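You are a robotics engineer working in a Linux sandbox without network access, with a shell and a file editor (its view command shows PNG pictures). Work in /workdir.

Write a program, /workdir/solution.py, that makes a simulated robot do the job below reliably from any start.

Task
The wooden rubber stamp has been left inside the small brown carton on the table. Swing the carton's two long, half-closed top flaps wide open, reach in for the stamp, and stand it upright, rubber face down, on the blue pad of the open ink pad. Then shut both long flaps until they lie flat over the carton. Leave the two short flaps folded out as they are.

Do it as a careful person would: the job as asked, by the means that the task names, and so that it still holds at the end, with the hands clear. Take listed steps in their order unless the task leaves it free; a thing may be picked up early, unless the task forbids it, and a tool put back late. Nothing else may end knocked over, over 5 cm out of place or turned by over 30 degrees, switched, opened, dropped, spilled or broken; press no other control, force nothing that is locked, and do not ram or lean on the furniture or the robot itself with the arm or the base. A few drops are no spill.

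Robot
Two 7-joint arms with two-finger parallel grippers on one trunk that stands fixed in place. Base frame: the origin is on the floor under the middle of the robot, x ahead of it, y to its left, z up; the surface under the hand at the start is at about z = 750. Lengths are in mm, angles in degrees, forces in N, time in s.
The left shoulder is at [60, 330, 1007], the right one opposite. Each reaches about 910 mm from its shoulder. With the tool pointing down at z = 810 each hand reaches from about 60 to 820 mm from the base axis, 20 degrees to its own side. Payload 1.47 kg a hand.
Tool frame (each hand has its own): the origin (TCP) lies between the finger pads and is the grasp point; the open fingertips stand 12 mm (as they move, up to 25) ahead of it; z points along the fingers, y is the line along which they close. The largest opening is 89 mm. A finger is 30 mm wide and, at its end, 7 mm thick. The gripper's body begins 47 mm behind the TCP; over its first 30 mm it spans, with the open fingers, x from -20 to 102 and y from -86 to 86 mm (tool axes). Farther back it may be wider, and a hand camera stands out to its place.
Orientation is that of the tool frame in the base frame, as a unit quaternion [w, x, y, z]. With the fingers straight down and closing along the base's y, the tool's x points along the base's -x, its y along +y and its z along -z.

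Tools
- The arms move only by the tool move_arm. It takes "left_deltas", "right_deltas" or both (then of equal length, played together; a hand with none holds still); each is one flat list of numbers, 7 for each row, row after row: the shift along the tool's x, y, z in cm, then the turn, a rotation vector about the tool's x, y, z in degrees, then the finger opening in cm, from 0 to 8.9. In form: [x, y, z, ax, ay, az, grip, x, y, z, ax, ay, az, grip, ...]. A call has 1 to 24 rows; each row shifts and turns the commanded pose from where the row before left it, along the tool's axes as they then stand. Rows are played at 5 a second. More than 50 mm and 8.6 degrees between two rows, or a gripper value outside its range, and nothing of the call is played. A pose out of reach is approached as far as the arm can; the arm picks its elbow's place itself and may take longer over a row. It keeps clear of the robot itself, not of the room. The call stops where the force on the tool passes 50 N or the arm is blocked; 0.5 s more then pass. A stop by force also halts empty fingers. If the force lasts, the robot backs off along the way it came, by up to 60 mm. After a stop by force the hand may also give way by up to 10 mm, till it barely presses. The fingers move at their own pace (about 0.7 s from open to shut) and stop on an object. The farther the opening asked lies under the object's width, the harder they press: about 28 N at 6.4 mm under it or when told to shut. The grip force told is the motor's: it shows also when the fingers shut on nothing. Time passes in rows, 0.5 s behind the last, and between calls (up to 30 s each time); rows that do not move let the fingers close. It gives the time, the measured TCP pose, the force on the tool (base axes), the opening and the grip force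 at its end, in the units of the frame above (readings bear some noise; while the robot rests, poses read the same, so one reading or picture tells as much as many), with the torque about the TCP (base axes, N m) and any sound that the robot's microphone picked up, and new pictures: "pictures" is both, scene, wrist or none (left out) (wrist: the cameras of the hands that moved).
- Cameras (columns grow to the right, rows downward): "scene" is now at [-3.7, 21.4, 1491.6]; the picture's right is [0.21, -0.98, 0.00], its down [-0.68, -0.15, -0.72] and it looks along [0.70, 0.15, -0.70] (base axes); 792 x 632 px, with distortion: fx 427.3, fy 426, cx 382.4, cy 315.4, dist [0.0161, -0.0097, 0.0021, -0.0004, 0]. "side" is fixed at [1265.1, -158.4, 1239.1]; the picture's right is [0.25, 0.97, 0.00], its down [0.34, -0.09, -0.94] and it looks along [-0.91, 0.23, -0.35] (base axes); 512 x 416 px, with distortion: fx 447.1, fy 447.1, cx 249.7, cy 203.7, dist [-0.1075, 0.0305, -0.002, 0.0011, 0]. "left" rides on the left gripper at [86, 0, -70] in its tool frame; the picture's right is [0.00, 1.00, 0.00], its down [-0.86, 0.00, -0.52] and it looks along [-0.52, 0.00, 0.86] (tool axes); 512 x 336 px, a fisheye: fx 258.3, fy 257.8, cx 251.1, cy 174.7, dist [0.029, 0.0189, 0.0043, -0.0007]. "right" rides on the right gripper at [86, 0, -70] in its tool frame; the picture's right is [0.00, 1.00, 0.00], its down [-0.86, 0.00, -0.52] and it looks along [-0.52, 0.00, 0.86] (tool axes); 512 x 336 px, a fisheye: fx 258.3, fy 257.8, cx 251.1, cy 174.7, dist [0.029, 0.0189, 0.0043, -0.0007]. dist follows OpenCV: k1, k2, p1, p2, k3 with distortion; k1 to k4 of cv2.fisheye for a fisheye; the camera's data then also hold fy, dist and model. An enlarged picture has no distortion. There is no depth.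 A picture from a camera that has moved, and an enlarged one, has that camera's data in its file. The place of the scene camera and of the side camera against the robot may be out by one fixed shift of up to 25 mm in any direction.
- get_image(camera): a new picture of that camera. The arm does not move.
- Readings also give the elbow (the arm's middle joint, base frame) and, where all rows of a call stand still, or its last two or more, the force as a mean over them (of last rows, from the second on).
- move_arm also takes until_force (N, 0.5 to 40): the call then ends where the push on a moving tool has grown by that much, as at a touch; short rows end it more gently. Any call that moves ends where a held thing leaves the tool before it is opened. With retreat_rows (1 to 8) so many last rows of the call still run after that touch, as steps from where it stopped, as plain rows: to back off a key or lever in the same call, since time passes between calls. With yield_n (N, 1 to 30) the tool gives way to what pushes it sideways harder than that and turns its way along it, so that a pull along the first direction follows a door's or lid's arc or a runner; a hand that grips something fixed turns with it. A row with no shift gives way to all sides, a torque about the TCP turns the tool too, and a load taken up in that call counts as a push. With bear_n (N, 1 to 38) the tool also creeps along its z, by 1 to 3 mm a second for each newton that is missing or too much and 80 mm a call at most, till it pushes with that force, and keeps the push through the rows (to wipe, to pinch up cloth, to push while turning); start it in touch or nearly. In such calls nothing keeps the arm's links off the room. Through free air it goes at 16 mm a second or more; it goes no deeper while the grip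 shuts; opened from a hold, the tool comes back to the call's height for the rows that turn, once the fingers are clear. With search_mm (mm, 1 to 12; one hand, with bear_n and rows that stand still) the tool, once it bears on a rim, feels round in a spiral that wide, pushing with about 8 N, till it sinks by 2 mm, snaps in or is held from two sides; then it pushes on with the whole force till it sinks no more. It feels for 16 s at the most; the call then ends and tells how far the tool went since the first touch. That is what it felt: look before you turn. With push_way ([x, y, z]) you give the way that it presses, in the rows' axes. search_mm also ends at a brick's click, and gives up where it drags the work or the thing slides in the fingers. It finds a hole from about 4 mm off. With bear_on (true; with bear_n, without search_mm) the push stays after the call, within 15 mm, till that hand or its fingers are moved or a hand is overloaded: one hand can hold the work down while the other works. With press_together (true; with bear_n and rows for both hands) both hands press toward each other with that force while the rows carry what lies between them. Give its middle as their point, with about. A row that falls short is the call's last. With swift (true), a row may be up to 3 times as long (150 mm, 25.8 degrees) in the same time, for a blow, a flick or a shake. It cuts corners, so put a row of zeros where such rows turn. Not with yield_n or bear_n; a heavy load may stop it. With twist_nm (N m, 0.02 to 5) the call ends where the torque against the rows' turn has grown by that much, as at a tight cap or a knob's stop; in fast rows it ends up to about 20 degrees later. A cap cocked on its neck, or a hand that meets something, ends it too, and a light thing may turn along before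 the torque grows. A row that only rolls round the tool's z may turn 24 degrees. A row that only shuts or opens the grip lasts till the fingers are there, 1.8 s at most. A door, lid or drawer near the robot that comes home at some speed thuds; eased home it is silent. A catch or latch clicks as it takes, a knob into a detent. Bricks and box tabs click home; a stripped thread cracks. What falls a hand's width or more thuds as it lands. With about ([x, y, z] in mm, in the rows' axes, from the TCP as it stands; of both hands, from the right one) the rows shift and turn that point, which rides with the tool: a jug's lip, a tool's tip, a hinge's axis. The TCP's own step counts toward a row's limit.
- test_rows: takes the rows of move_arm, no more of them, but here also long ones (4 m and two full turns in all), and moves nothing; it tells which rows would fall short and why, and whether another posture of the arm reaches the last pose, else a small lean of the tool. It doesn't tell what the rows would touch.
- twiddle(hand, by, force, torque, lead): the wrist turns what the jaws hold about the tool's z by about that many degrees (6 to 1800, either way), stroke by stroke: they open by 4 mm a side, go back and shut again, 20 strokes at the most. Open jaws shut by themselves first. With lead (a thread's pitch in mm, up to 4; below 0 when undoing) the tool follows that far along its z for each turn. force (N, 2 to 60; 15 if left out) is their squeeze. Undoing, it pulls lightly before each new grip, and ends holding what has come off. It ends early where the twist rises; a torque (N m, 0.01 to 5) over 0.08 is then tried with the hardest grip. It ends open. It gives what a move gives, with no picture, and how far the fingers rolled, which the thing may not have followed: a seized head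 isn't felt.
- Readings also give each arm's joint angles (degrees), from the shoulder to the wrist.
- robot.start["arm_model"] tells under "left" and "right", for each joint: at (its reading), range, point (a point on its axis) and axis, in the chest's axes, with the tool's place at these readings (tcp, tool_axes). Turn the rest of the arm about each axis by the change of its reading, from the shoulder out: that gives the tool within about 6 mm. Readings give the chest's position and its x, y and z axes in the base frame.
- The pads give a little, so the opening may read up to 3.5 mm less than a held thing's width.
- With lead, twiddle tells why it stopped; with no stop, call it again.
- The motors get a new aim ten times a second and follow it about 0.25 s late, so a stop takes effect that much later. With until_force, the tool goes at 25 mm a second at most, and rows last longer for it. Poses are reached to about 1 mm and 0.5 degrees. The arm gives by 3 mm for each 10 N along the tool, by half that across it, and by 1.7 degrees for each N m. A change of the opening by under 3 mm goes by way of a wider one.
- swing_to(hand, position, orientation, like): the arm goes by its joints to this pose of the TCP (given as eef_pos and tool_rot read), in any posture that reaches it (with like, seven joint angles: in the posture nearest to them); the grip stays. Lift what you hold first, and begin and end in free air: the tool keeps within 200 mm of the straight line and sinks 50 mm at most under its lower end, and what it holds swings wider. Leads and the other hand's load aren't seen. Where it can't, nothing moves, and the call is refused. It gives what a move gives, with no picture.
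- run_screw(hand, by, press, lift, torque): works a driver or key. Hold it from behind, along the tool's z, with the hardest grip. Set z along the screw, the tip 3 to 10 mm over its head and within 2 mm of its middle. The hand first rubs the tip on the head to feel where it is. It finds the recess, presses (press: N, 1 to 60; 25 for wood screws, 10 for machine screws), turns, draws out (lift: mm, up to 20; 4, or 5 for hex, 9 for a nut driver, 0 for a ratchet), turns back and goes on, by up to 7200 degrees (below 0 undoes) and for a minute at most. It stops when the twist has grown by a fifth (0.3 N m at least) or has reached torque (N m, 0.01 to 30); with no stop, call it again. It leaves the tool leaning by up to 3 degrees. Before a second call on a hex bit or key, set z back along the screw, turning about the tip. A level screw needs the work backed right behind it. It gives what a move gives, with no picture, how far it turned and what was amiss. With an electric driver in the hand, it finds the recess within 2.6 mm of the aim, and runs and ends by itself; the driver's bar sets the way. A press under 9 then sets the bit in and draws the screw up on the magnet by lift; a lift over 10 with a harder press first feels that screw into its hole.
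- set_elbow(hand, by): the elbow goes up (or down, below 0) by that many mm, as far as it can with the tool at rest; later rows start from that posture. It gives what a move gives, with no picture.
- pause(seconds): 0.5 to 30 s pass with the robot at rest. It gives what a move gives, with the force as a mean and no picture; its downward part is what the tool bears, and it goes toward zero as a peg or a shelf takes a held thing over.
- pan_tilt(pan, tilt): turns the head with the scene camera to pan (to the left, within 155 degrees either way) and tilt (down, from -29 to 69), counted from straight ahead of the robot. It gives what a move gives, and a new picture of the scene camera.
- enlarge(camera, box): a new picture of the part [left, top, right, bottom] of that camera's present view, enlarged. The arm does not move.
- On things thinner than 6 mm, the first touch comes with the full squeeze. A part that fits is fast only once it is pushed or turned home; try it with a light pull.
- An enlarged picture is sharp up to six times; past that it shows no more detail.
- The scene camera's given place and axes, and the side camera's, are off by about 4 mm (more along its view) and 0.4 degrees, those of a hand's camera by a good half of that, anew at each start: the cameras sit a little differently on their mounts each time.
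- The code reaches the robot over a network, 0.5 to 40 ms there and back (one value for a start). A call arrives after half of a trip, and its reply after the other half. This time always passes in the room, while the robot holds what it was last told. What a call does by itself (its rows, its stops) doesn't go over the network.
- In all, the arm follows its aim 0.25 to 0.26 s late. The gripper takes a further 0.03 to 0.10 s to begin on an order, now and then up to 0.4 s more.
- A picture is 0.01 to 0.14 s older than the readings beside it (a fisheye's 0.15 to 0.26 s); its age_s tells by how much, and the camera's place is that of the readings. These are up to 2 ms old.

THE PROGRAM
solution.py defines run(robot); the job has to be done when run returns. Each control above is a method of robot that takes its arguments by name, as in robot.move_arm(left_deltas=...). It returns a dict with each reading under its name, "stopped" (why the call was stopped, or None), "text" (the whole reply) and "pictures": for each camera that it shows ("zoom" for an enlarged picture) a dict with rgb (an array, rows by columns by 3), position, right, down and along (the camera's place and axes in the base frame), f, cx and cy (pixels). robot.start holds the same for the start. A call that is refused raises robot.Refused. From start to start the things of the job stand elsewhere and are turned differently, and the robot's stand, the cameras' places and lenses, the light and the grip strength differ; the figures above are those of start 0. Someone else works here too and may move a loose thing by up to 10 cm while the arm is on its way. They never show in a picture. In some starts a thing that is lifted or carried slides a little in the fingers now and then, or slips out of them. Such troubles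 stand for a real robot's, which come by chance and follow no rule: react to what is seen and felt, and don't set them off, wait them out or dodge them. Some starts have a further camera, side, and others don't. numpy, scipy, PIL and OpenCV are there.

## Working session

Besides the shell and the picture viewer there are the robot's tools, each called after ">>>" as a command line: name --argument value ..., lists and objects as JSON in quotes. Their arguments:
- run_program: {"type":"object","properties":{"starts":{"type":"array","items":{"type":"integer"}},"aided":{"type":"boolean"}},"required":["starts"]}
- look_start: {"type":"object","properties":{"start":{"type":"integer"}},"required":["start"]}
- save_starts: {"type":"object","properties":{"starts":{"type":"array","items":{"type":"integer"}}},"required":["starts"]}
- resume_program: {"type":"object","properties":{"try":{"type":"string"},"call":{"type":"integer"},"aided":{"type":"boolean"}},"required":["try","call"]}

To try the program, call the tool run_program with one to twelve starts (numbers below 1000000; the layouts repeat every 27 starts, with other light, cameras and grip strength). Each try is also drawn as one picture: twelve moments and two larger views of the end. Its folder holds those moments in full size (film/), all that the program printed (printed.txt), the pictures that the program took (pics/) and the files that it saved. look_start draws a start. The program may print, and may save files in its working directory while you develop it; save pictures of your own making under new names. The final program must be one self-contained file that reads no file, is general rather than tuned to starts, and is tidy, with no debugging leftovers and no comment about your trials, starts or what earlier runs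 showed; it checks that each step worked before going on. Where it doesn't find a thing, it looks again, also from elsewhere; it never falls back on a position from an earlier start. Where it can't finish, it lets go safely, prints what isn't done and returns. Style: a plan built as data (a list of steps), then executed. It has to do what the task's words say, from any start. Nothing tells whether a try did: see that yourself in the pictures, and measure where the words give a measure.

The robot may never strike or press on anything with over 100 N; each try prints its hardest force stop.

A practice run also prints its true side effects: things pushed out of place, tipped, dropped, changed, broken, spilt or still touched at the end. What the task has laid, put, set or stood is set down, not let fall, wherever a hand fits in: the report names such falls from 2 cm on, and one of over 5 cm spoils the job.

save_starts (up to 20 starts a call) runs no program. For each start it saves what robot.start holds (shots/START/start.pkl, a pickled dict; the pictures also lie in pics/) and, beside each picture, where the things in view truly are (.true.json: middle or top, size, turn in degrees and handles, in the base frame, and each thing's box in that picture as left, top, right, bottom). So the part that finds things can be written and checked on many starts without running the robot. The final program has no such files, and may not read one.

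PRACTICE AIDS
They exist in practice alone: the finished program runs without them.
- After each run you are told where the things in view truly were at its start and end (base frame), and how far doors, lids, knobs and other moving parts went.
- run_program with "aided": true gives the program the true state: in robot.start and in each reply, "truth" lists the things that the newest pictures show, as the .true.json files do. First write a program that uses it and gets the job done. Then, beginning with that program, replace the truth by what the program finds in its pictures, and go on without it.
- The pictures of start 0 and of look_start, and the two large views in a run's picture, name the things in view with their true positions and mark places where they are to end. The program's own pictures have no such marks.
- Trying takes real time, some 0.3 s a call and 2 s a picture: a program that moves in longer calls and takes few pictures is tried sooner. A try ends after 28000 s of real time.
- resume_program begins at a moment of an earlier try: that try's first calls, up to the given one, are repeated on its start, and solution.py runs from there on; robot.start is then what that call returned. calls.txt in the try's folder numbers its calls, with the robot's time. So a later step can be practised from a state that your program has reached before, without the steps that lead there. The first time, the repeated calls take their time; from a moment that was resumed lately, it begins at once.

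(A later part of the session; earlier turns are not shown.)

```bash
cd /workdir; cat dev/src/3_planning.py dev/src/4_robot.py
```

```text
# ---------------------------------------------------------------------------------------------
# Planning: where the hand has room, and how to push a flap and hold the stamp

SHOULDER = np.array([60.0, 330.0, 1007.0])
WRIST_BEHIND, WRIST_ASIDE, LONGEST_REACH, SHORTEST_REACH = 247.0, 76.0, 632.0, 215.0
AMPLE, GRAZE = 25.0, 9.0
GRASP_OPENING = 48.0
UPRIGHT = 100.0


@dataclass(frozen=True)
class Room:
    """What the hand must keep off: modelled boxes, and the heights of all else on the table."""
    boxes: np.ndarray
    heights: HeightMap

    def clearance(self, tools, parts):
        """The free space, up to AMPLE, round the parts (boxes in tool axes) at each tool pose."""
        placed = tools[:, None] @ parts
        corners = carry(placed, CORNERS)
        free = (corners[..., 2] - self.heights.at(corners)).min((1, 2)).clip(None, AMPLE)
        low, high = corners.min(2), corners.max(2)
        for obstacle in self.boxes:
            bounds = carry(obstacle, CORNERS)
            near = ((low < bounds.max(0) + AMPLE) & (high > bounds.min(0) - AMPLE)).all(-1)
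            pose, part = np.nonzero(near & (free > 0)[:, None])
            others = np.broadcast_to(obstacle, (len(pose), 4, 4))
            np.minimum.at(free, pose, separation(placed[pose, part], others))
        return free


def crowding(clearance, least=3.0):
    """The cost of having only so much free space."""
    return np.where(clearance < least, np.inf, ((18 - clearance).clip(0) / 8) ** 2)


def strain(side, tools):
    """The cost to an arm of taking these tool poses; infinite where they are out of reach."""
    along = tools[..., :3, 2]
    arm = place_of(tools) - WRIST_BEHIND * along - SHOULDER * (1, side, 1)
    ahead = (arm * along).sum(-1)
    aside = np.linalg.norm(arm - ahead[..., None] * along, axis=-1) - WRIST_ASIDE
    reach = np.hypot(ahead, aside)
    askew = wrap(heading_of(tools[..., :3, 0] + along) - heading_of(arm))
    across = (-side * tools[..., 1, 3] - 60).clip(0)
    cost = (((reach - 570).clip(0) / 30) ** 2 + ((330 - reach).clip(0) / 70) ** 2
            + (askew / 75) ** 2 + (across / 110) ** 2)
    return np.where((reach > LONGEST_REACH) | (reach < SHORTEST_REACH), np.inf, cost)


def camera_at(eye, target, heading=0.0):
    """The pose of a camera that looks at the target, with the heading at its picture's top."""
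    along = unit(np.asarray(target, float) - eye)
    right = unit(np.cross(along, spin("z", heading)[:3, 0]))
    camera = shift(*eye)
    camera[:3, :3] = np.column_stack([right, np.cross(along, right), along])
    return camera


def plan_look(side, mount, points, room, parts, tool, shunned):
    """A pose near the tool's, away from shunned eyes, whose camera shows the points, or None."""
    target = points.mean(0)
    stances = np.array(list(product(range(-150, 151, 30), (0, 12, 25, 40), (290, 350, 410))))
    heading, lean, distance = stances.T
    eyes = place_of(shift(*target) @ spin("z", heading) @ spin("y", -lean) @ shift(0, 0, distance))
    tools = np.array([camera_at(eye, target, h) for eye, h in zip(eyes, heading)]) @ np.linalg.inv(mount)
    hidden = np.array([1 - in_sight(eye, points, room.boxes).mean() for eye in eyes])
    turn = np.array([np.linalg.norm(difference(tool, other)[1]) for other in tools])
    cost = (strain(side, tools) + crowding(room.clearance(tools, parts), 18) + 12 * hidden
            + (lean / 30) ** 2 + (distance - 290) / 100 + (turn / 90) ** 2)
    for eye in shunned:
        cost += 8 * (np.linalg.norm(eyes - eye, axis=-1) < 90)
    return tools[cost.argmin()] if np.isfinite(cost.min()) else None


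@dataclass(frozen=True)
class Push:
    """A way to swing a flap with shut fingers: from hover, through entry, along the arc."""
    cost: float
    side: int
    hover: np.ndarray
    entry: np.ndarray
    arc: np.ndarray


def finger_points():
    """Points along the edges of the shut fingers, in the tool's axes."""
    edges = [(x, y, z) for x, y in product((-1, 1), repeat=2) for z in np.linspace(-1, 1, 30)]
    return carry(hand_boxes(0)[:FINGER_BOXES], np.array(edges)).reshape(-1, 3)


def touching(carton, flap, angle, turn, station, opening):
    """The tool pose, with the given turn, at which the fingers touch a flap near its free edge."""
    frame = carton.flap_frame(flap, angle)
    points = carry(turn, finger_points()) @ frame[:3, :3]
    overlap = np.interp(angle, (42, 90), (14.5, 20)) if opening else 24.0
    innermost = points[:, 1].max()
    depth = points[points[:, 1] > innermost - overlap, 2]
    local = (station * flap, overlap - FLAP_DEPTH - innermost,
             -depth.max() if opening else CARD - depth.min())
    return moved(turn, carry(frame, np.array([local]))[0])


def plan_push(carton, flap, goal, room, sides):
    """The best way for one of the hands to swing a flap, in a room without the long flaps.

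    These give way, so that a graze against them only adds to the cost.
    """
    start = carton.angle(flap)
    opening = goal > start
    if opening or start < UPRIGHT:
        stances = [(0, 35), (0, 25), (0, 15), (0, 45), (60 * flap, 55), (90 * flap, 55)]
        stations = (-10, -55)
    else:
        stances = [(-heading * flap, tilt) for tilt in (55, 62) for heading in (60, 45, 75, 90)]
        stations = (-15, -60, 30, 70)
    angles = np.linspace(start, goal, 2 + int(abs(goal - start) / 12))
    parts, pushes = hand_boxes(0), []
    other_flap = replace(room, boxes=carton.boxes[[FLAP_INDEX[-flap]]])
    for (rank, stance), (place, station) in product(enumerate(stances), enumerate(stations)):
        turn = tool_turn(carton.yaw + stance[0], stance[1])
        arc = np.array([touching(carton, flap, angle, turn, station, opening) for angle in angles])
        length, along = carton.frame[:3, 0], turn[:3, 2]
        across = unit(np.cross(length, along))
        outward = carton.flap_frame(flap, start)[:3, 2]
        if start < UPRIGHT and not opening:
            across = outward
        entry = moved(arc[0], 9 * across * np.sign(across @ outward) * (-1 if opening else 1))
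        hover = moved(entry, -70 * along)
        tools = np.concatenate([subdivide([hover, entry], 20, 90), arc[angles > 15]])
        flaps = carton.flap_frame(flap, angles) @ LONG_FLAP
        behind = (arc[:, None] @ parts[FINGER_BOXES:]).reshape(-1, 4, 4)
        off_flap = separation(behind, np.repeat(flaps, len(parts) - FINGER_BOXES, 0)).min()
        off_flaps = min(off_flap, other_flap.clearance(tools, parts).min())
        cost = (0.3 * rank + 0.3 * place + crowding(room.clearance(tools, parts).min())
                + crowding(off_flaps + GRAZE))
        pushes += [Push(cost + strain(side, tools).max() + (side != flap), side, hover, entry, arc)
                   for side in sides]
    best = min(pushes, key=lambda push: push.cost)
    if not np.isfinite(best.cost):
        raise Snag(f"no hand has room to swing the {HANDS[flap]} flap")
    return best


def knob_holds():
    """The ways to hold the knob, in the stamp's axes, that keep the hand off the block."""
    tilts = (*range(-130, -60, 10), *range(-60, 30, 15), *range(30, 131, 10))
    heading, skew, tilt = np.transpose(list(product(range(0, 360, 10), (0, 15, -15), tilts)))
    holds = (shift(0, 0, KNOB_HEIGHT) @ spin("z", heading) @ spin("x", skew) @ tool_turn(0, tilt)
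             @ shift(0, 0, -6))
    parts = (holds[:, None] @ hand_boxes(2 * KNOB_RADIUS)).reshape(-1, 4, 4)
    off_block = separation(parts, np.broadcast_to(STAMP_BLOCK, parts.shape))
    return holds[off_block.reshape(len(holds), -1).min(1) > 1]


HOLDS = knob_holds()


def holds_on(stamp):
    """The tool poses of all holds on a resting stamp, raised where the pads would touch ground."""
    tools = stamp @ HOLDS
    ground = carry(stamp @ STAMP_BOXES[:2], CORNERS)[..., 2].min()
    pads = carry(tools[:, None] @ hand_boxes(2 * KNOB_RADIUS)[:2], CORNERS)
    lift = (ground + 3.5 - pads[..., 2].min((1, 2))).clip(0, 13)
    return moved(tools, lift[:, None] * UP)


def ways_out(tools):
    """For each tool pose two ways off a stamp, of three poses each: straight up, or back first."""
    back = -unit(tools[:, :3, 2] * (1, 1, 0))
    up = np.broadcast_to(UP, back.shape)
    offsets = np.array([[45 * up, 100 * up, 150 * up],
                        [50 * back + 15 * up, 105 * back + 18 * up, 110 * back + 90 * up]])
    return moved(tools[:, None, None], np.moveaxis(offsets, 2, 0))


def rate_holds(stamps, tools, room):
    """For tool poses at resting stamps: the costs, by hand, pose and way out."""
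    stamps, ways = np.broadcast_to(stamps, tools.shape), ways_out(tools)
    tilt = np.degrees(np.arccos((-tools[:, 2, 2]).clip(-1, 1)))
    camera_below = (-tools[:, 2, 0]).clip(0)
    awkward = ((tilt - 28) / 30) ** 2 + 3 * camera_below + (6 * tools[:, 2, 1]) ** 2
    costs = np.array([np.maximum(strain(side, tools)[:, None], strain(side, ways[:, :, -1]))
                      for side in HANDS]) + awkward[:, None] + (0, 1)
    worth = np.flatnonzero((tilt < 75) & np.isfinite(costs).any((0, 2)))
    parts = hand_boxes(GRASP_OPENING)
    free = np.zeros((len(tools), 2))
    free[worth] = room.clearance(tools[worth], parts)[:, None]
    for way, step in product(range(2), range(3)):
        worth = np.flatnonzero(free[:, way] > 0)
        passing = ways[worth, way, step]
        carried = moved(stamps[worth], place_of(passing) - place_of(tools[worth]))
        free[worth, way] = np.min([free[worth, way], room.clearance(passing, parts),
                                   room.clearance(carried, STAMP_BOXES) + 6], 0)
    return costs + crowding(free)


def hold_costs(stamp, room):
    """The costs of the holds on a resting stamp, by hand and hold."""
    return rate_holds(stamp, holds_on(stamp), room).min(2)


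class Route:
    """The places to put the stamp next: on the pad, or on a free spot to take a new hold there."""
    REGRIP, SAG = 9.0, 4.0
    ASKEW = np.array([0, 10, -10, 18, -18] * 2)

    def __init__(self, pad, spots, room):
        self.room, self.spots = room, spots
        self.stands = pad @ spin("z", self.ASKEW + np.repeat([0, 180], 5))
        self.blemishes = (self.ASKEW / 10) ** 2

    @cached_property
    def finishing(self):
        """The costs of standing the stamp on the pad, by hand and hold."""
        return np.min([hold_costs(stand, self.room) + blemish
                       for stand, blemish in zip(self.stands, self.blemishes)], 0)

    @cached_property
    def detours(self):
        """The poses on free spots, the cost from each on, and the cost from each hold on."""
        centred = [moved(pose, -middle_of(pose) * (1, 1, 0)) for pose in POSTURES.values()]
        rests = np.array([shift(*spot, TABLE) @ spin("z", yaw) @ pose
                          for spot, yaw, pose in product(self.spots, range(0, 360, 45), centred)])
        costs, from_hold = np.array([hold_costs(rest, self.room) for rest in rests]), self.finishing
        for _ in range(3):
            from_rest = self.REGRIP + (costs + from_hold).min((1, 2))
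            from_hold = np.minimum(from_hold, (costs + from_rest[:, None, None]).min(0))
        return rests, from_rest, from_hold

    def take(self, stamp):
        """The hand, the tool pose and the way out with which to pick the stamp up, or None."""
        tools = holds_on(stamp)
        picking = rate_holds(stamp, tools, self.room)
        costs = picking + self.finishing[..., None]
        if self.spots and costs.min() > picking.min() + self.REGRIP:
            costs = picking + self.detours[2][..., None]
        if not np.isfinite(costs).any():
            return None
        hand, hold, way = np.unravel_index(costs.argmin(), costs.shape)
        return list(HANDS)[hand], tools[hold], ways_out(tools)[hold, way]

    def put(self, side, held):
        """The stamp's pose and the way in, for a stamp that is held so in the tool's axes."""
        def best_of(stamps, onward):
            aloft = moved(stamps, self.SAG * UP)
            tools = aloft @ np.linalg.inv(held)
            costs = rate_holds(aloft, tools, self.room)[list(HANDS).index(side)] + onward[:, None]
            place, way = np.unravel_index(costs.argmin(), costs.shape)
            return costs.min(), stamps[place], ways_out(tools)[place, way]

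        options = [best_of(self.stands, self.blemishes)]
        if self.spots and options[0][0] > self.REGRIP:
            options.append(best_of(*self.detours[:2]))
        cost, stamp, way = min(options, key=itemgetter(0))
        if not np.isfinite(cost):
            raise Snag("there is no room to put the stamp down as it is held")
        return stamp, way

# ---------------------------------------------------------------------------------------------
# The robot

MOST_ROWS = 24
EASY_JOINTS = (20, -40, -8, 138, -7, 50)
EASY_WRIST = np.array([370.0, 300.0, 1320.0])
LOOKING_DOWN = 31.0


def easy_pose(side, tool):
    """The tool so turned, with the wrist high in front of its shoulder."""
    return moved(tool, EASY_WRIST * (1, side, 1) + WRIST_BEHIND * tool[:3, 2] - place_of(tool))


class Arms:
    """Moves the hands to poses in the base frame and keeps their latest readings."""

    def __init__(self, robot):
        self.robot, self.readings = robot, robot.start
        self.openings = {side: WIDEST for side in HANDS}

    def pose(self, side):
        w, x, y, z = self.readings[f"{HANDS[side]}_tool_rot"]
        pose = shift(*self.readings[f"{HANDS[side]}_eef_pos"])
        pose[:3, :3] = Rotation.from_quat([x, y, z, w]).as_matrix()
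        return pose

    def width(self, side):
        return self.readings[f"{HANDS[side]}_gripper_width"]

    def boxes(self):
        """Both hands as they stand."""
        return np.concatenate([self.pose(side) @ hand_boxes(self.width(side)) for side in HANDS])

    def _rows(self, side, poses):
        rows = []
        for a, b in zip(poses, poses[1:]):
            offset, turn = difference(a, b)
            rows += [*offset @ a[:3, :3] / 10, *turn, self.openings[side] / 10]
        return {f"{HANDS[side]}_deltas": [float(value) for value in rows]}

    def reaches(self, side, path):
        """Whether the arm can follow the path from its present posture."""
        picks = np.unique(np.linspace(0, len(path) - 1, MOST_ROWS).round().astype(int))
        rows = self._rows(side, [self.pose(side), *np.array(path)[picks]])
        return "short" not in self.robot.test_rows(**rows)["text"]

    def follow(self, paths, stride=40.0, **options):
        """Moves each hand along its path, in step. Returns why they stopped early, or None."""
        paths = {side: subdivide([self.pose(side), *path, path[-1]], stride, min(7.0, stride / 2))
                 for side, path in paths.items()}
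        shares = np.linspace(0, 1, max(map(len, paths.values())))
        for first in range(0, len(shares), MOST_ROWS):
            rows, ends = {}, {}
            for side, path in paths.items():
                part = path[(shares[first:first + MOST_ROWS] * (len(path) - 1)).round().astype(int)]
                rows.update(self._rows(side, [self.pose(side), *part]))
                ends[side] = part[-1]
            self.readings = self.robot.move_arm(**rows, pictures="none", **options)
            trouble = self.readings["stopped"]
            if not trouble and any(differ(end, self.pose(side), 8, 3) for side, end in ends.items()):
                trouble = "the hand fell short of its aim"
            if trouble:
                return trouble
        return None

    def move(self, paths, stride=40.0, **options):
        trouble = self.follow(paths, stride, **options)
        if trouble:
            raise Snag(trouble)

    def grip(self, side, opening):
        """Opens or shuts the fingers where the hand stands."""
        if opening != self.openings[side]:
            self.openings[side] = opening
            self.follow({side: [self.pose(side)]})

    def twisted(self, side):
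        """Whether the arm has wound itself far from its easy posture."""
        joints = self.readings[f"{HANDS[side]}_joint angles"]
        return abs(joints[2]) > 60 or abs(joints[4]) > 90 or joints[5] < 0 or abs(joints[6]) > 120

    def swing(self, side, tool, roll=0.0):
        """Goes by the joints to a pose high over the table, in the easiest posture for it."""
        x, y, z, w = Rotation.from_matrix(tool[:3, :3]).as_quat().tolist()
        self.readings = self.robot.swing_to(hand=HANDS[side], position=place_of(tool).tolist(),
                                            orientation=[w, x, y, z], like=[*EASY_JOINTS, roll])
        if self.readings["stopped"]:
            raise Snag(self.readings["stopped"])

    def _crossing(self, side, target, room, parts):
        """The lowest path to the target that rises, passes over all in its way, and sinks."""
        start = self.pose(side)
        for level in np.arange(min(start[2, 3], target[2, 3]), RIM + 320, 15):
            ends = [moved(pose, max(0, level - pose[2, 3]) * UP) for pose in (start, target)]
            if room.clearance(subdivide(ends, 15, 8), parts).min() >= 18:
                return [*ends, target]
        raise Snag("there is no free way for the hand")

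    def travel(self, side, target, room, load=NO_BOXES, then=()):
        """Goes through free air to the target, in a posture that can also do the path 'then'."""
        parts = np.concatenate([hand_boxes(self.width(side)), load])
        for roll in (0.0, 140.0, -140.0, None):
            path = self._crossing(side, target, room, parts)
            if self.reaches(side, [*path, *then]):
                return self.move({side: path})
            if roll is None:
                raise Snag(f"the {HANDS[side]} arm can't reach there")
            self.follow({side: self._crossing(side, easy_pose(side, self.pose(side)), room, parts)})
            if self.pose(side)[2, 3] < RIM + 160:
                raise Snag(f"the {HANDS[side]} arm can't rise to change its posture")
            self.swing(side, easy_pose(side, target), roll)


class Cameras:
    """Takes pictures, and works out where a hand must be for its camera to see a place."""

    def __init__(self, robot, arms):
        self.robot, self.arms = robot, arms
        self.first = {name: View(picture, arms.boxes())
                      for name, picture in robot.start["pictures"].items()}
        self.mounts = {side: np.linalg.inv(arms.pose(side)) @ self.first[name].pose
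                       for side, name in HANDS.items()}

    def wide(self, name):
        return View(self.robot.get_image(camera=name)["pictures"][name], self.arms.boxes())

    def from_head(self, pan, tilt):
        return View(self.robot.pan_tilt(pan=pan, tilt=tilt)["pictures"]["scene"], self.arms.boxes())

    def close_up(self, side, points):
        """An enlarged picture of the part of a hand camera's view that holds the points."""
        lens = self.first[HANDS[side]]
        here = self.arms.pose(side) @ self.mounts[side]
        pixels = lens.project(carry(lens.pose @ np.linalg.inv(here), points.reshape(-1, 3)))
        low = pixels.min(0).clip(0, lens.size - 60)
        high = pixels.max(0).clip(low + 60, lens.size)
        reply = self.robot.enlarge(camera=HANDS[side], box=[int(v) for v in (*low, *high)])
        return View(reply["pictures"]["zoom"], self.arms.boxes())
```

```bash
cd /workdir; cat dev/src/5_steps.py
```

```text
# ---------------------------------------------------------------------------------------------
# What is known of the things, and how more is found out

WATCH_HEIGHT = 1200.0
LOOKOUTS = ((540, 300), (600, 160), (600, 480), (420, 160))
LIKELY, CERTAIN = 0.23, 0.35


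def has_moved(before, after, length, angle):
    """Whether two poses of a thing that looks the same turned by 180 degrees differ by that much."""
    return all(differ(before, after @ spin("z", turn), length, angle) for turn in (0, 180))


class Job:
    """The places of carton, ink pad and stamp as last seen, and the means to see them anew."""

    def __init__(self, robot):
        self.arms = Arms(robot)
        self.cameras = Cameras(robot, self.arms)
        self.heights = HeightMap()
        self.overviews = list(self.cameras.first.values())
        self.carton = self.pad = self.stamp = None
        self.holder = self.held = self.last_place = None

    def room(self, side=None, flaps=True, stamp=True):
        """What a hand must keep off, with or without the long flaps and the resting stamp."""
        boxes = [NO_BOXES]
        if self.carton:
            boxes.append(self.carton.boxes if flaps else self.carton.frame @ CARTON_BODY)
        if self.pad is not None:
            boxes.append([self.pad @ PAD_CASE])
        if stamp and self.stamp is not None:
            boxes.append(self.stamp @ STAMP_BOXES)
        if side:
            boxes.append(self.arms.pose(-side) @ hand_boxes(self.arms.width(-side)))
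        return Room(np.concatenate(boxes), self.heights)

    def route(self):
        return Route(self.pad, self.heights.free_spots(self.carton, self.pad), self.room(stamp=False))

    def stamp_inside(self):
        return within(self.carton.frame, middle_of(self.stamp)[None], CARTON_HALF).all()

    def load(self, side):
        return self.held @ STAMP_BOXES if side == self.holder else NO_BOXES

    def aim_camera(self, side, eye, target):
        """Takes an empty hand, with its fingers open, to where its camera has this view."""
        tool = camera_at(np.array(eye, float), target) @ np.linalg.inv(self.cameras.mounts[side])
        if differ(self.arms.pose(side), tool, 25, 10):
            self.arms.travel(side, tool, self.room(side), self.load(side))
        if side != self.holder:
            self.arms.grip(side, WIDEST)
            if self.arms.twisted(side):
                self.arms.swing(side, tool)

    def watch(self, side, beyond=-np.inf):
        """Parks a hand high on its own side of the carton, at least so far out, facing it."""
        x = min(self.carton.x - 40, 590)
        y = side * min(max(side * self.carton.y + 175, beyond), 600)
        self.aim_camera(side, (x, y, WATCH_HEIGHT), (x, y - side * 60, RIM))

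    def go(self, side, tool, then=(), alone=True):
        """Takes a hand through free air to a pose, once the other hand has made way."""
        farthest = max(-side * (pose @ shift(0, 0, back))[1, 3]
                       for pose in (tool, *then) for back in (0, -WRIST_BEHIND))
        if alone and -side * self.arms.pose(-side)[1, 3] < farthest + 190:
            self.watch(-side, farthest + 290)
        self.arms.travel(side, tool, self.room(side), self.load(side), then)

    def close_ups(self, middle, half, margin):
        """Yields enlarged pictures of a patch and a margin round it, from two places in turn."""
        side = self.holder or (LEFT if middle[1] > self.pad_divide() else RIGHT)
        points = middle + lattice(*np.outer(half, (-1, 1)), 15).reshape(-1, 3)
        around = middle + CORNERS * (half[0] + margin, half[1] + margin, 30)
        shunned = []
        for _ in range(2):
            parts = np.concatenate([hand_boxes(WIDEST), self.load(side)])
            tool = plan_look(side, self.cameras.mounts[side], points, self.room(stamp=False),
                             parts, self.arms.pose(side), shunned)
            if tool is None:
                return
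            self.go(side, tool)
            if side != self.holder:
                self.arms.grip(side, WIDEST)
            view = self.cameras.close_up(side, around).past(self.arms.pose(side) @ self.load(side))
            shunned.append(view.eye)
            yield view

    def pad_divide(self):
        """The y that parts the hands' fields; the hand on the pad's side gets the carton too."""
        if self.pad is None:
            return 0.0
        return self.carton.y + (-1 if self.pad[1, 3] > self.carton.y else 1) * CARTON_WIDTH / 2

    def sweep(self):
        """Yields new wide pictures of the table, from one pair of lookouts after another."""
        for x, y in LOOKOUTS:
            for side in HANDS:
                self.aim_camera(side, (x, side * y, WATCH_HEIGHT), (x, side * y, TABLE))
            yield [self.cameras.wide(name) for name in HANDS.values()]
        yield [self.cameras.from_head(pan, 48) for pan in (-25, 25)]

    def see_carton(self, flaps=tuple(HANDS)):
        """Measures the carton from both sides, and searches the table if it isn't there."""
        sweep = self.sweep()
        while True:
            if self.carton:
                for side in HANDS:
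                    self.watch(side)
                views = [self.cameras.wide(name) for name in HANDS.values()]
                carton = fit_carton(views, self.carton, flaps)
                if carton:
                    self.carton = carton
                    self.overviews += views
                    return
            views = next(sweep, None)
            if views is None:
                raise Snag("the carton isn't seen")
            self.carton = spot_carton(views, self.carton or HALF_SHUT, 400) or self.carton

    def pad_in(self, view, pad):
        """The pad as a view shows it at about that pose, past carton and stamp, or None."""
        stamp = NO_BOXES if self.stamp is None else self.stamp @ STAMP_BOXES
        return fit_pad(view.past(np.concatenate([self.carton.boxes, stamp])), pad)

    def pad_stayed(self, view):
        pad = self.pad_in(view, self.pad)
        return pad is not None and not has_moved(self.pad, pad, 7, 8)

    def see_pad(self):
        """Measures the pad from close by: where it was, else wherever something like it shows."""
        def leads():
            yield self.pad
            for views in chain([self.overviews] if self.pad is None else [], self.sweep()):
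                yield spot_pad([view.past(self.carton.boxes) for view in views], WORK_AREA)

        for lead in (lead for lead in leads() if lead is not None):
            for view in self.close_ups(place_of(lead), (40, 40), 120):
                pad = self.pad_in(view, lead)
                if pad is None or has_moved(lead, pad, 7, 8):
                    pad = spot_pad([view.past(self.carton.boxes)], square_round(lead[:2, 3], 130))
                    pad = None if pad is None else self.pad_in(view, pad)
                if pad is not None:
                    self.pad = pad
                    return
        raise Snag("the ink pad isn't seen")

    def stamp_in(self, view, near, reach):
        """The likeness and the pose of the resting stamp as a view shows it."""
        grounds = [(self.pad, PAD_HALF + 5), (shift(0, 0, TABLE), np.array([np.inf, np.inf])),
                   *self.carton.grounds]
        return find_stamp(view, near, reach, grounds, self.carton.boxes)

    def see_stamp(self):
        """Measures the stamp from close by: where it was, in or on the carton, else on the table."""
        def leads():
            if self.last_place is not None:
                yield self.last_place, 100
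            for ground, _ in self.carton.grounds:
                yield place_of(ground) + 26 * UP, 125
            visited = []
            for view in chain.from_iterable(self.sweep()):
                for blob in spot_blobs(view.past(self.carton.boxes), "brown", WORK_AREA,
                                       TABLE + 20, 45):
                    if all(np.linalg.norm(blob - other) > 45 for other in visited):
                        visited.append(blob)
                        yield blob, 70

        self.stamp, found = None, []
        sightings = ((*self.stamp_in(view, lead, reach), view) for lead, reach in leads()
                     for view in self.close_ups(lead, (reach / 2, 30), reach / 2 + 20))
        for likeness, stamp, view in (sighting for sighting in sightings if sighting[0] > LIKELY):
            likeness += sum(score for score, other, earlier in found
                            if differ(earlier.pose, view.pose, 60, 30)
                            and not has_moved(other, stamp, 8, 15))
            found.append((likeness, stamp, view))
            if likeness > CERTAIN:
                break
        if not found:
            self.see_carton()
            raise Snag("the stamp isn't seen")
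        _, self.stamp, view = max(found, key=itemgetter(0))
        self.last_place = middle_of(self.stamp)
        return view


# ---------------------------------------------------------------------------------------------
# The steps

WIDE_OPEN, OPEN_ENOUGH, FOLDED_IN, FLAT_ENOUGH = 167.0, 155.0, 72.0, 6.0
HALF_SHUT = Carton(600.0, 0.0, 0.0, 45.0, 45.0)


def survey(job):
    """Brings the arms into their working posture and finds the carton, the pad and the rest."""
    for side in HANDS:
        job.arms.swing(side, easy_pose(side, tool_turn(0, LOOKING_DOWN)))
    job.overviews += [job.cameras.wide(name) for name in HANDS.values()]
    job.carton = spot_carton(job.overviews, HALF_SHUT, 400)
    job.see_carton()
    job.see_pad()
    job.overviews.append(job.cameras.wide(HANDS[LEFT if job.pad[1, 3] > job.carton.y else RIGHT]))
    by_hand = [view for view in job.overviews if view.picture.get("model") == "fisheye"]
    job.heights.carve(by_hand, job.carton, job.pad)


def swing_flaps(job, flaps, goal):
    """Pushes long flaps to the goal angle with shut fingers, one hand to a flap, all at once."""
    arms, pushes = job.arms, {}
    for flap in flaps:
        sides = HANDS if len(flaps) == 1 else [flap]
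        push = plan_push(job.carton, flap, goal, job.room(flaps=False), sides)
        pushes[push.side] = push
    for side, push in pushes.items():
        arms.grip(side, 0)
        job.go(side, push.hover, then=[push.entry, *push.arc], alone=len(pushes) == 1)
    before = job.carton
    job.carton = fit_carton([job.cameras.wide(name) for name in HANDS.values()], before, ()) or before
    if has_moved(before.frame, job.carton.frame, 7, 3):
        raise Snag("the carton has moved")
    try:
        arms.move({side: [push.entry] for side, push in pushes.items()}, 15, until_force=4)
        if goal > 0:
            arms.follow({side: push.arc for side, push in pushes.items()}, 10, until_force=3)
        else:
            arms.move({push.side: push.arc[:-1]}, 10, until_force=3)
            arms.follow({push.side: [push.arc[-1], moved(push.arc[-1], -7 * UP)]}, 2, until_force=3.5)
        for flap in flaps:
            job.carton = job.carton.with_angle(flap, goal)
    finally:
        arms.follow({side: [arms.pose(side) @ shift(0, 0, -70)] for side in pushes}, 25)


def flaps_between(job, least, most):
    """The long flaps that stand within these angles, the wider open one first."""
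    flaps = sorted(HANDS, key=job.carton.angle, reverse=True)
    return [flap for flap in flaps if least <= job.carton.angle(flap) <= most]


def open_flap(job):
    swing_flaps(job, flaps_between(job, 0, OPEN_ENOUGH)[:1], WIDE_OPEN)


def shut_flap(job):
    """Folds open flaps in together, lest the empty carton tip; else presses one flap down."""
    folded_out = flaps_between(job, UPRIGHT, FLAP_LIMIT)
    if folded_out:
        swing_flaps(job, folded_out, FOLDED_IN)
    else:
        swing_flaps(job, flaps_between(job, FLAT_ENOUGH, UPRIGHT)[-1:], 0.0)


def holds_knob(job, side):
    return abs(job.arms.width(side) - (2 * KNOB_RADIUS - 2)) < 6


def has_slipped(job):
    """Whether the held stamp has left the fingers; if so, notes where to look for it."""
    side = job.holder
    if holds_knob(job, side) and "left the tool" not in str(job.arms.readings["stopped"]):
        return False
    job.holder, job.last_place = None, np.append(job.arms.pose(side)[:2, 3], TABLE + 20)
    job.arms.grip(side, GRASP_OPENING)
    return True


def make_room(job):
    """Swings the long flaps out of the way: wide open for a stamp inside, else up and in."""
    if job.stamp_inside():
        flaps, goal = flaps_between(job, 0, OPEN_ENOUGH)[:1], WIDE_OPEN
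    else:
        flaps, goal = flaps_between(job, UPRIGHT, FLAP_LIMIT), FOLDED_IN
    if not flaps or knob_of(job.stamp)[2] > RIM:
        raise Snag("no hand has room to take the stamp to the pad")
    swing_flaps(job, flaps, goal)


def pick_stamp(job, side, tool, way):
    """Takes the stamp by its knob, and makes sure on the way down that it is still there."""
    def look_again():
        view = job.cameras.close_up(side, middle_of(job.stamp) + 50 * CORNERS)
        likeness, stamp = track_stamp(view, job.stamp, job.carton.boxes)
        if likeness > LIKELY:
            return stamp
        if in_sight(view.eye, carry(job.stamp @ STAMP_BOXES[[0, 2]], 0.6 * CORNERS),
                    job.carton.boxes).all():
            raise Snag("the stamp has moved")
        return job.stamp

    arms = job.arms
    job.go(side, way[-1], then=[*way[::-1], tool])
    arms.grip(side, GRASP_OPENING)
    look_again()
    try:
        arms.move({side: way[-2::-1]}, 20, until_force=6)
        stamp = look_again()
        approach = moved(np.array([way[0], tool]), knob_of(stamp) - knob_of(job.stamp))
        arms.move({side: approach}, 10, until_force=4)
        arms.grip(side, 0)
        if not holds_knob(job, side):
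            arms.grip(side, GRASP_OPENING)
            raise Snag("the fingers missed the knob")
        job.holder, job.held, job.stamp = side, np.linalg.inv(arms.pose(side)) @ stamp, None
    finally:
        arms.follow({side: way}, 25)


def check_grip(job):
    """Makes sure that the stamp is still in the hand, and measures how it sits there."""
    side = job.holder
    if has_slipped(job):
        raise Snag("the stamp has slipped out")
    tool = job.arms.pose(side)
    view = job.cameras.close_up(side, carry(tool @ job.held, CORNERS * (65, 65, 40) + 20 * UP))
    stamp = fit_held_stamp([view], tool @ job.held, tool)
    if stamp is not None:
        job.held = np.linalg.inv(tool) @ stamp
    return view.past(tool @ job.load(side))


def set_down(job, stamp, way):
    """Lowers the held stamp into this pose until it bears, lets go and draws the hand back."""
    arms, side = job.arms, job.holder
    tool = stamp @ np.linalg.inv(job.held)
    try:
        arms.move({side: [moved(tool, 20 * UP)]}, 15, until_force=3)
        if not arms.follow({side: [moved(tool, -13 * UP)]}, 3, until_force=2.5):
            raise Snag("the stamp met no ground")
        if has_slipped(job):
            raise Snag("the stamp has slipped out")
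        arms.grip(side, GRASP_OPENING + 4)
        job.holder, job.stamp, job.last_place = None, stamp, middle_of(stamp)
    finally:
        arms.follow({side: way}, 20)


def move_stamp(job):
    """Takes the stamp to the pad, or to a free spot if it needs a new hold for that."""
    route = job.route()
    if not job.holder:
        grasp = route.take(job.stamp)
        if grasp is None:
            return make_room(job)
        pick_stamp(job, *grasp)
    side = job.holder
    check_grip(job)
    stamp, way = route.put(side, job.held)
    job.go(side, way[-1], then=[*way[::-1], stamp @ np.linalg.inv(job.held)])
    job.arms.move({side: way[-2::-1]}, 20, until_force=5)
    held = job.held
    try:
        view = check_grip(job)
        if has_moved(held, job.held, 12, 10):
            raise Snag("the stamp has slid in the fingers")
        if within(job.pad, place_of(stamp)[None], PAD_HALF).all() and not job.pad_stayed(view):
            raise Snag("the ink pad has moved")
    except Snag:
        job.arms.follow({side: way}, 20)
        raise
    set_down(job, stamp, way)


def look_at_stamp(job):
    if job.holder and not has_slipped(job):
        job.see_pad()
        return
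    view = job.see_stamp()
    if not job.stamp_inside() and not job.pad_stayed(view):
        job.see_pad()


def stamp_stands(job):
    """Whether the stamp stands upright with all of its rubber face on the blue pad."""
    return (job.stamp is not None and job.stamp[2, 2] > 0.98
            and within(job.pad, carry(job.stamp @ STAMP_FACE, CORNERS), PAD_HALF - 4).all())


def let_go(job):
    """Lowers the held stamp until it bears, on a free spot if there is one, and leaves it there."""
    arms, side = job.arms, job.holder
    for spot in job.heights.free_spots(job.carton, job.pad):
        with suppress(Snag):
            aside = spot - middle_of(arms.pose(side) @ job.held)[:2]
            job.go(side, moved(arms.pose(side), (*aside, 0)))
            break
    above = arms.pose(side)
    arms.follow({side: [moved(above, (TABLE - above[2, 3]) * UP)]}, 10, until_force=3)
    arms.grip(side, GRASP_OPENING)
    job.holder = None
    arms.move({side: [above]}, 20)


def hands_clear(job):
    return all(job.arms.pose(side)[2, 3] > RIM + 150 for side in HANDS)


def raise_hands(job):
    for side in HANDS:
        hand = job.arms.pose(side)
        job.arms.move({side: [moved(hand, max(0, RIM + 170 - hand[2, 3]) * UP)]})


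@dataclass(frozen=True)
class Step:
    """A goal: look, and while the goal isn't met, act and look again."""
    goal: str
    met: Callable
    act: Callable
    look: Callable = None
    attempts: int = 8


PLAN = [
    Step("find the carton and the ink pad", lambda job: job.heights.bare.any(), survey),
    Step("swing both long flaps wide open", lambda job: not flaps_between(job, 0, OPEN_ENOUGH),
         open_flap, Job.see_carton),
    Step("stand the stamp on the ink pad", stamp_stands, move_stamp, look_at_stamp, attempts=14),
    Step("shut both long flaps", lambda job: not flaps_between(job, FLAT_ENOUGH, FLAP_LIMIT),
         shut_flap, Job.see_carton),
    Step("leave the stamp standing on the ink pad", stamp_stands, move_stamp, look_at_stamp),
]
WIND_UP = [
    Step("let go of the stamp", lambda job: not job.holder, let_go),
    Step("take the hands clear", hands_clear, raise_hands),
]


def carry_out(step, job, setbacks):
    """Works at a step until its goal is met, and tells whether it is."""
    for attempt in range(step.attempts + 1):
        try:
            if step.look:
                step.look(job)
            if step.met(job):
                return True
            if attempt < step.attempts:
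                step.act(job)
        except setbacks as setback:
            print(f"{step.goal}: {setback}")
    return False


def run(robot):
    succeeds = partial(carry_out, job=Job(robot), setbacks=(Snag, robot.Refused))
    undone = list(dropwhile(succeeds, PLAN))
    undone += [step for step in WIND_UP if not succeeds(step)]
    print(f"Not done: {'; '.join(step.goal for step in undone)}." if undone else "Done.")
```

```bash
cd /workdir; cat dev/aid.py dev/inject.py dev/replay.py dev/build.py dev/ed.py dev/digest.py; ls dev runs | head -120
```

```text
# ---- development aid (never part of the final program)
import pickle, time, traceback
np.set_printoptions(precision=1, suppress=True, linewidth=250)
_LOG = open('log.txt', 'w'); _EV = []; _T = {}; _S = {'n': 0, 'clock': 0, 'moves': []}
def _say(*a): print(*a, file=_LOG, flush=True)
def _note(d):
    for t in d.get('truth') or []:
        _T[t['name'] + ('T' if 'top' in t else '')] = dict(t, n=_S['n'])
    if 'clock' in d: _S['clock'] = d['clock']
    if 'left_eef_pos' in d: _S['last'] = d
def _tcarton():
    if 'small carton back flap' not in _T or 'small carton front flap' not in _T: return None
    b, f = _T['small carton back flap'], _T['small carton front flap']
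    k = b if b['n'] >= f['n'] else f; s = 1 if k is b else -1
    ax = np.array(k['axis']); yaw = wrap(heading_of(ax), 180)
    c = np.array(k['pivot']) - s * 90 * spin('z', yaw)[:3, 1]
    return Carton(c[0], c[1], yaw, b['now'], f['now'])
def _tpad():
    if 'ink padT' not in _T: return None
    return shift(*_T['ink padT']['top']) @ spin('z', _T['ink padT']['yaw'])
def _tstamp():
    t = _T.get('rubber stamp')
    if not t: return None
    k = np.array(t['handles'][0]); z = unit(k - np.array(t['centre']))
    if t.get('tilt', 0) < 1: z = UP
    x = spin('z', t['yaw'])[:3, 0]; x = unit(x - (x @ z) * z)
    p = shift(*(k - KNOB_HEIGHT * z)); p[:3, :3] = np.column_stack([x, np.cross(z, x), z]); return p
def _desc(t):
    a = t[:3, 2]; return '%s h%d t%d' % (t[:3, 3].round().astype(int), heading_of(t[:3, 0] + a), np.degrees(np.arccos(-a[2].clip(-1, 1))))
class _Proxy:
    def __init__(s, r): s._r = r; s.start = r.start; s.Refused = r.Refused; _note(r.start)
    def __getattr__(s, name):
        def call(**kw):
            before = {k: v for k, v in _T.items()}
            try: d = getattr(s._r, name)(**kw)
            except s._r.Refused as e: _say('  REFUSED', name, e); raise
            _S['n'] += 1; _note(d)
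            if name == 'test_rows':
                if 'short' in d['text']: _say('  test:', d['text'][:200])
            elif 'left_eef_pos' in d:
                h = kw.get('hand') or ('left' if 'left_deltas' in kw else 'right')
                w, x, y, z = d[h + '_tool_rot']; p = shift(*d[h + '_eef_pos']); p[:3, :3] = Rotation.from_quat([x, y, z, w]).as_matrix()
                extra = ''
                st = _T.get('rubber stamp')
                if st and st['n'] == _S['n'] and np.linalg.norm(np.array(st['handles'][0]) - p[:3, 3]) < 30:
                    l = np.linalg.inv(p) @ _tstamp(); extra = ' knob%s ax%s tilt %s' % (knob_of(l), (l[:3, 2] * 100).round(), st.get('tilt'))
                snd = [l for l in d['text'].splitlines() if 'sound' in l or 'heard' in l]
                _say(' ', _S['n'], '%.0fs' % d['clock'], name[:5], h[0], _desc(p), 'w%.1f' % d[h + '_gripper_width'], 'F%.1f' % np.linalg.norm(d[h + '_ft_force']),
                     'J', np.round(d[h + '_joint angles']).astype(int), 'e%d' % d[h + '_elbow'][2], (d['stopped'] or '')[:90] + extra, *snd)
            for k in ('rubber stamp', 'ink padT', 'small carton back flap'):
                key = {'rubber stamp': 'centre', 'ink padT': 'top'}.get(k, 'pivot')
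                if k in before and np.linalg.norm(np.subtract(before[k][key], _T[k][key])) > 4 and not (k == 'rubber stamp' and _S.get('job') and _S['job'].holder):
                    _say('  MOVED', k, before[k][key], _T[k][key], _T[k].get('yaw'), _T[k].get('tilt'), 'since', before[k]['n'])
            return d
        return call
def _plain(a):
    if isinstance(a, View):
        pic = dict(a.picture); pic['rgb'] = cv2.imencode('.png', pic['rgb'])[1]
        return {'view': pic, 'fg': a.foreground}
    if isinstance(a, Carton): return {'carton': a.values}
    if isinstance(a, (list, tuple)): return [_plain(x) for x in a]
    return a
def _perr(r, t):
    if r is None or t is None: return 'None' if r is None else 'no truth'
    o = min((difference(t, r @ spin('z', a)) for a in (0, 180)), key=lambda e: np.linalg.norm(e[1]))
    return '%s %s' % o
def _wrap(name, truth):
    real = globals()[name]
    def f(*a):
        t0 = time.process_time(); r = r0 = real(*a); t = truth(); dt = time.process_time() - t0
        q = ''
        if name in ('find_stamp', 'track_stamp'): q, r = 'q%.2f' % r0[0], r0[1]
        _EV.append({'fn': name, 'n': _S['n'], 'args': _plain(a), 'result': _plain(r), 'truth': _plain(t), 'raw': dict(_T)})
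        if name == 'fit_carton': err = (r and t and r.values - t.values, t and t.values) if t else r and r.values
        else: err = _perr(r, t) if t is not None else (None if r is None else _desc(r))
        _say(' ', name, len(_EV) - 1, 'err', err, q, '%.1fs' % dt)
        return r0
    globals()[name] = f
_wrap('fit_carton', _tcarton); _wrap('fit_pad', _tpad); _wrap('find_stamp', _tstamp); _wrap('track_stamp', _tstamp); _wrap('fit_held_stamp', _tstamp)
_print = print
def print(*a, **k):
    if 'file' in k: return _print(*a, **k)
    _say('>>', *a); _print(*a)
_carry_out, _run = carry_out, run
def carry_out(step, job, **a):
    _S['job'] = job; _say('==', step.goal); return _carry_out(step, job, **a)
def run(robot):
    try: _run(_Proxy(robot))
    except Exception:
        _say(traceback.format_exc()); _print(traceback.format_exc()[-600:])
    finally:
        job = _S.get('job')
        pickle.dump({'ev': _EV, 'tops': job and job.heights.tops, 'bare': job and job.heights.bare}, open('ev.pkl', 'wb'))
        c = _tcarton(); _say('END', _S['clock'], c and c.values, _T.get('rubber stamp'), _T.get('ink padT'), 'cpu %.0f' % time.process_time())
# ---- fault injection (dev only): FAULTS maps a start number to a list of faults
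import os, re
_START = int(re.findall(r'start(\d+)', os.getcwd())[-1]) if re.search(r'start\d+', os.getcwd()) else None
_F = {}
_init = Job.__init__
def _job_init(self, robot):
    _init(self, robot)
    key = int(round(sum(robot.start['left_eef_pos']) * 10 + sum(robot.start['right_eef_pos']) * 10))
    _F.update(FAULTS.get(_START) or FAULTS.get(key) or {}); _say('FAULTS', _START, key, _F)
Job.__init__ = _job_init
_travel = Arms.travel
def _drop(self, side, turn):
    if turn: self.follow({side: [self.pose(side) @ spin('y', turn)]})
    self.grip(side, 60); self.grip(side, 0); _say('INJECT drop at', _desc(self.pose(side)))
    raise Snag('injected drop')
def travel(self, side, target, room, load=NO_BOXES, then=()):
    if len(load) and _F.get('drop'):
        share, turn = _F['drop'].pop(0)
        path = self._crossing(side, target, room, np.concatenate([hand_boxes(31), load]))
        poses = subdivide(path[:2], 10, 4)
        self.follow({side: [path[0], poses[int(share * (len(poses) - 1))]]})
        _drop(self, side, turn)
    return _travel(self, side, target, room, load, then)
Arms.travel = travel
_survey, _pick, _swing = survey, pick_stamp, swing_flaps
def pick_stamp(job, side, tool, way):
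    if _F.get('stamp'):
        d = _F.pop('stamp'); job.stamp = moved(job.stamp, d); tool = moved(tool, d); way = moved(way, d); job.last_place = middle_of(job.stamp); _say('INJECT stamp')
    if _F.get('pad'):
        dx, dy, a = _F.pop('pad'); job.pad = moved(job.pad, (dx, dy, 0)) @ spin('z', a); _say('INJECT pad')
    _pick(job, side, tool, way)
def swing_flaps(job, flaps, goal):
    if _F.get('carton') and _F['carton'][0] == goal:
        _, dx, dy, a = _F.pop('carton'); c = job.carton; job.carton = replace(c, x=c.x + dx, y=c.y + dy, yaw=c.yaw + a); _say('INJECT carton')
    _swing(job, flaps, goal)
import sys,pickle,glob,time
sys.path.insert(0,'/workdir/dev')
import lib
from lib import *
from tile import tile
np.set_printoptions(precision=1,suppress=True,linewidth=200)
def rich(a):
    if isinstance(a,dict) and 'view' in a:
        p=dict(a['view']); p['rgb']=cv2.imdecode(p['rgb'],1); return View(p,a['fg'])
    if isinstance(a,dict) and 'carton' in a: return Carton(*a['carton'])
    if isinstance(a,list): return [rich(x) for x in a]
    return a
def events(fn,pattern='*'):
    for f in sorted(glob.glob(f'/workdir/runs/{pattern}/ev.pkl')):
        for k,e in enumerate(pickle.load(open(f,'rb'))['ev']):
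            if e['fn']==fn: yield f.split('/')[-2]+':%d'%k,e
def event(tag):
    r,k=tag.split(':'); return pickle.load(open(f'/workdir/runs/{r}/ev.pkl','rb'))['ev'][int(k)]
def perr(r,t):
    return min((difference(t,r@spin('z',a)) for a in (0,180)),key=lambda e:np.linalg.norm(e[1]))
def draw(view,items,text='',gain=1.0,scale=1):
    im=(view.picture['rgb'][...,::-1]*gain).clip(0,255).astype(np.uint8).copy()
    im[view.unhidden==0]=(im[view.unhidden==0]*0.7+(60,0,0)).astype(np.uint8)
    im=cv2.resize(im,None,fx=scale,fy=scale,interpolation=cv2.INTER_CUBIC)
    for model,values,col,screens in items:
        p=view.project(model.strokes(values,view.eye))[::2][model.visible(view,values,screens)]
        for u in (p+.5)*scale-.5: cv2.circle(im,tuple(int(x) for x in u.round()),1,col,-1)
    cv2.putText(im,text,(4,14),0,.5,(0,255,255),1); return im
"""python3 dev/build.py [aid|log|lib] ['{faults}'] : writes solution.py (with the dev aid appended if asked) and dev/lib.py"""
import sys,glob,pickle,os
src=''.join(open(f).read() for f in sorted(glob.glob('/workdir/dev/src/[0-9]_*.py')))
open('/workdir/dev/lib.py','w').write(src)
if len(sys.argv)>1 and sys.argv[1]!='lib':
    src+='\n\nMODE=%r\n'%sys.argv[1]+open('/workdir/dev/aid.py').read()
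if len(sys.argv)>2:
    faults=eval(sys.argv[2])
    for s in list(faults):
        p=f'/workdir/shots/{s}/start.pkl'
        if os.path.exists(p):
            st=pickle.load(open(p,'rb')); faults[int(round(sum(st['left_eef_pos'])*10+sum(st['right_eef_pos'])*10))]=faults[s]
    src+='\nFAULTS=%r\n'%faults+open('/workdir/dev/inject.py').read()
if len(sys.argv)<2 or sys.argv[1]!='lib':
    open('/workdir/solution.py','w').write(src)
print(len(src.splitlines()),'lines')
def edit(p,pairs):
    p='/workdir/dev/src/'+p if '/' not in p else p
    s=open(p).read()
    for a,b in pairs:
        if isinstance(a,tuple):
            i=s.index(a[0]); j=s.index(a[1],i) if a[1] else len(s)
            s=s[:i]+b+s[j:]
        else:
            assert s.count(a)==1,(s.count(a),a)
            s=s.replace(a,b)
    open(p,'w').write(s)
from replay import *
import re
for d in sorted(glob.glob('/workdir/runs/'+sys.argv[1])):
    ev=pickle.load(open(d+'/ev.pkl','rb'))['ev']; out={}
    for k,e in enumerate(ev):
        r,t=rich(e['result']),rich(e['truth'])
        if r is None: out.setdefault('None',[]).append('%s:%d'%(e['fn'],k)); continue
        if t is None: continue
        if e['fn']=='fit_carton': x=np.abs(r.values-t.values); x=np.array([x[:2].max(),x[3:].max()])
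        else: o,w=perr(r,t); x=np.array([np.abs(o).max(),np.abs(w).max()])
        out[e['fn']]=np.maximum(out.get(e['fn'],0),x)
    log=open(d+'/log.txt').read()
    print(d.split('/')[-1],*['%s%s'%(k.split('_')[-1] if k!='fit_held_stamp' else 'held',v) for k,v in out.items()],'elbow',min(map(int,re.findall(r' e(\d{3,4}) ',log))))
    for l in log.splitlines():
        if re.search('MOVED|>>|REFUSED|test:|SOUND|Traceback',l) and 'Done.' not in l: print('    ',l[:170])
dev:
aid.py
build.py
cand0.pkl
cand1.pkl
col.py
digest.py
e1.py
e2.py
e3.py
e4.py
e5.py
ed.py
explib.py
geo.py
inject.py
kin.py
lib.py
m0.png
m1.png
m2.png
mkset.py
mont.py
rep.py
replay.py
set.pkl
src
summ.py
t.png
t2.png
t_c.py
t_cand.py
t_dbg.py
t_dim.py
t_feas.py
t_feas2.py
t_find.py
t_fit.py
t_held.py
t_lie.py
t_lie2.py
t_neg.py
t_one.py
t_pad.py
t_padmove.py
t_plan.py
t_prof.py
t_push.py
t_rad.py
t_scan.py
t_scan2.py
t_show.py
t_start.py
t_var.py
tile.py

runs:
003_start16
004_start1
005_start1
006_start0
006_start11
006_start2
006_start4
006_start5
006_start8
008_start8
009_start0
009_start16
010_start15
010_start3
010_start9
011_start15
011_start20
011_start3
011_start9
012_start250007
012_start31337
012_start4106
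012_start612345
012_start73421
012_start888810
013_start107
013_start143
013_start204
013_start250007
013_start305
013_start4106
013_start440
013_start612345
014_start123456
014_start15555
014_start345678
014_start420420
014_start52011
014_start700009
014_start700035
014_start90014
014_start9020
014_start999999
015_start90014
016_start0
016_start1
016_start2
016_start4
016_start5
017_start0
017_start1
017_start2
017_start3
017_start4
017_start9
```

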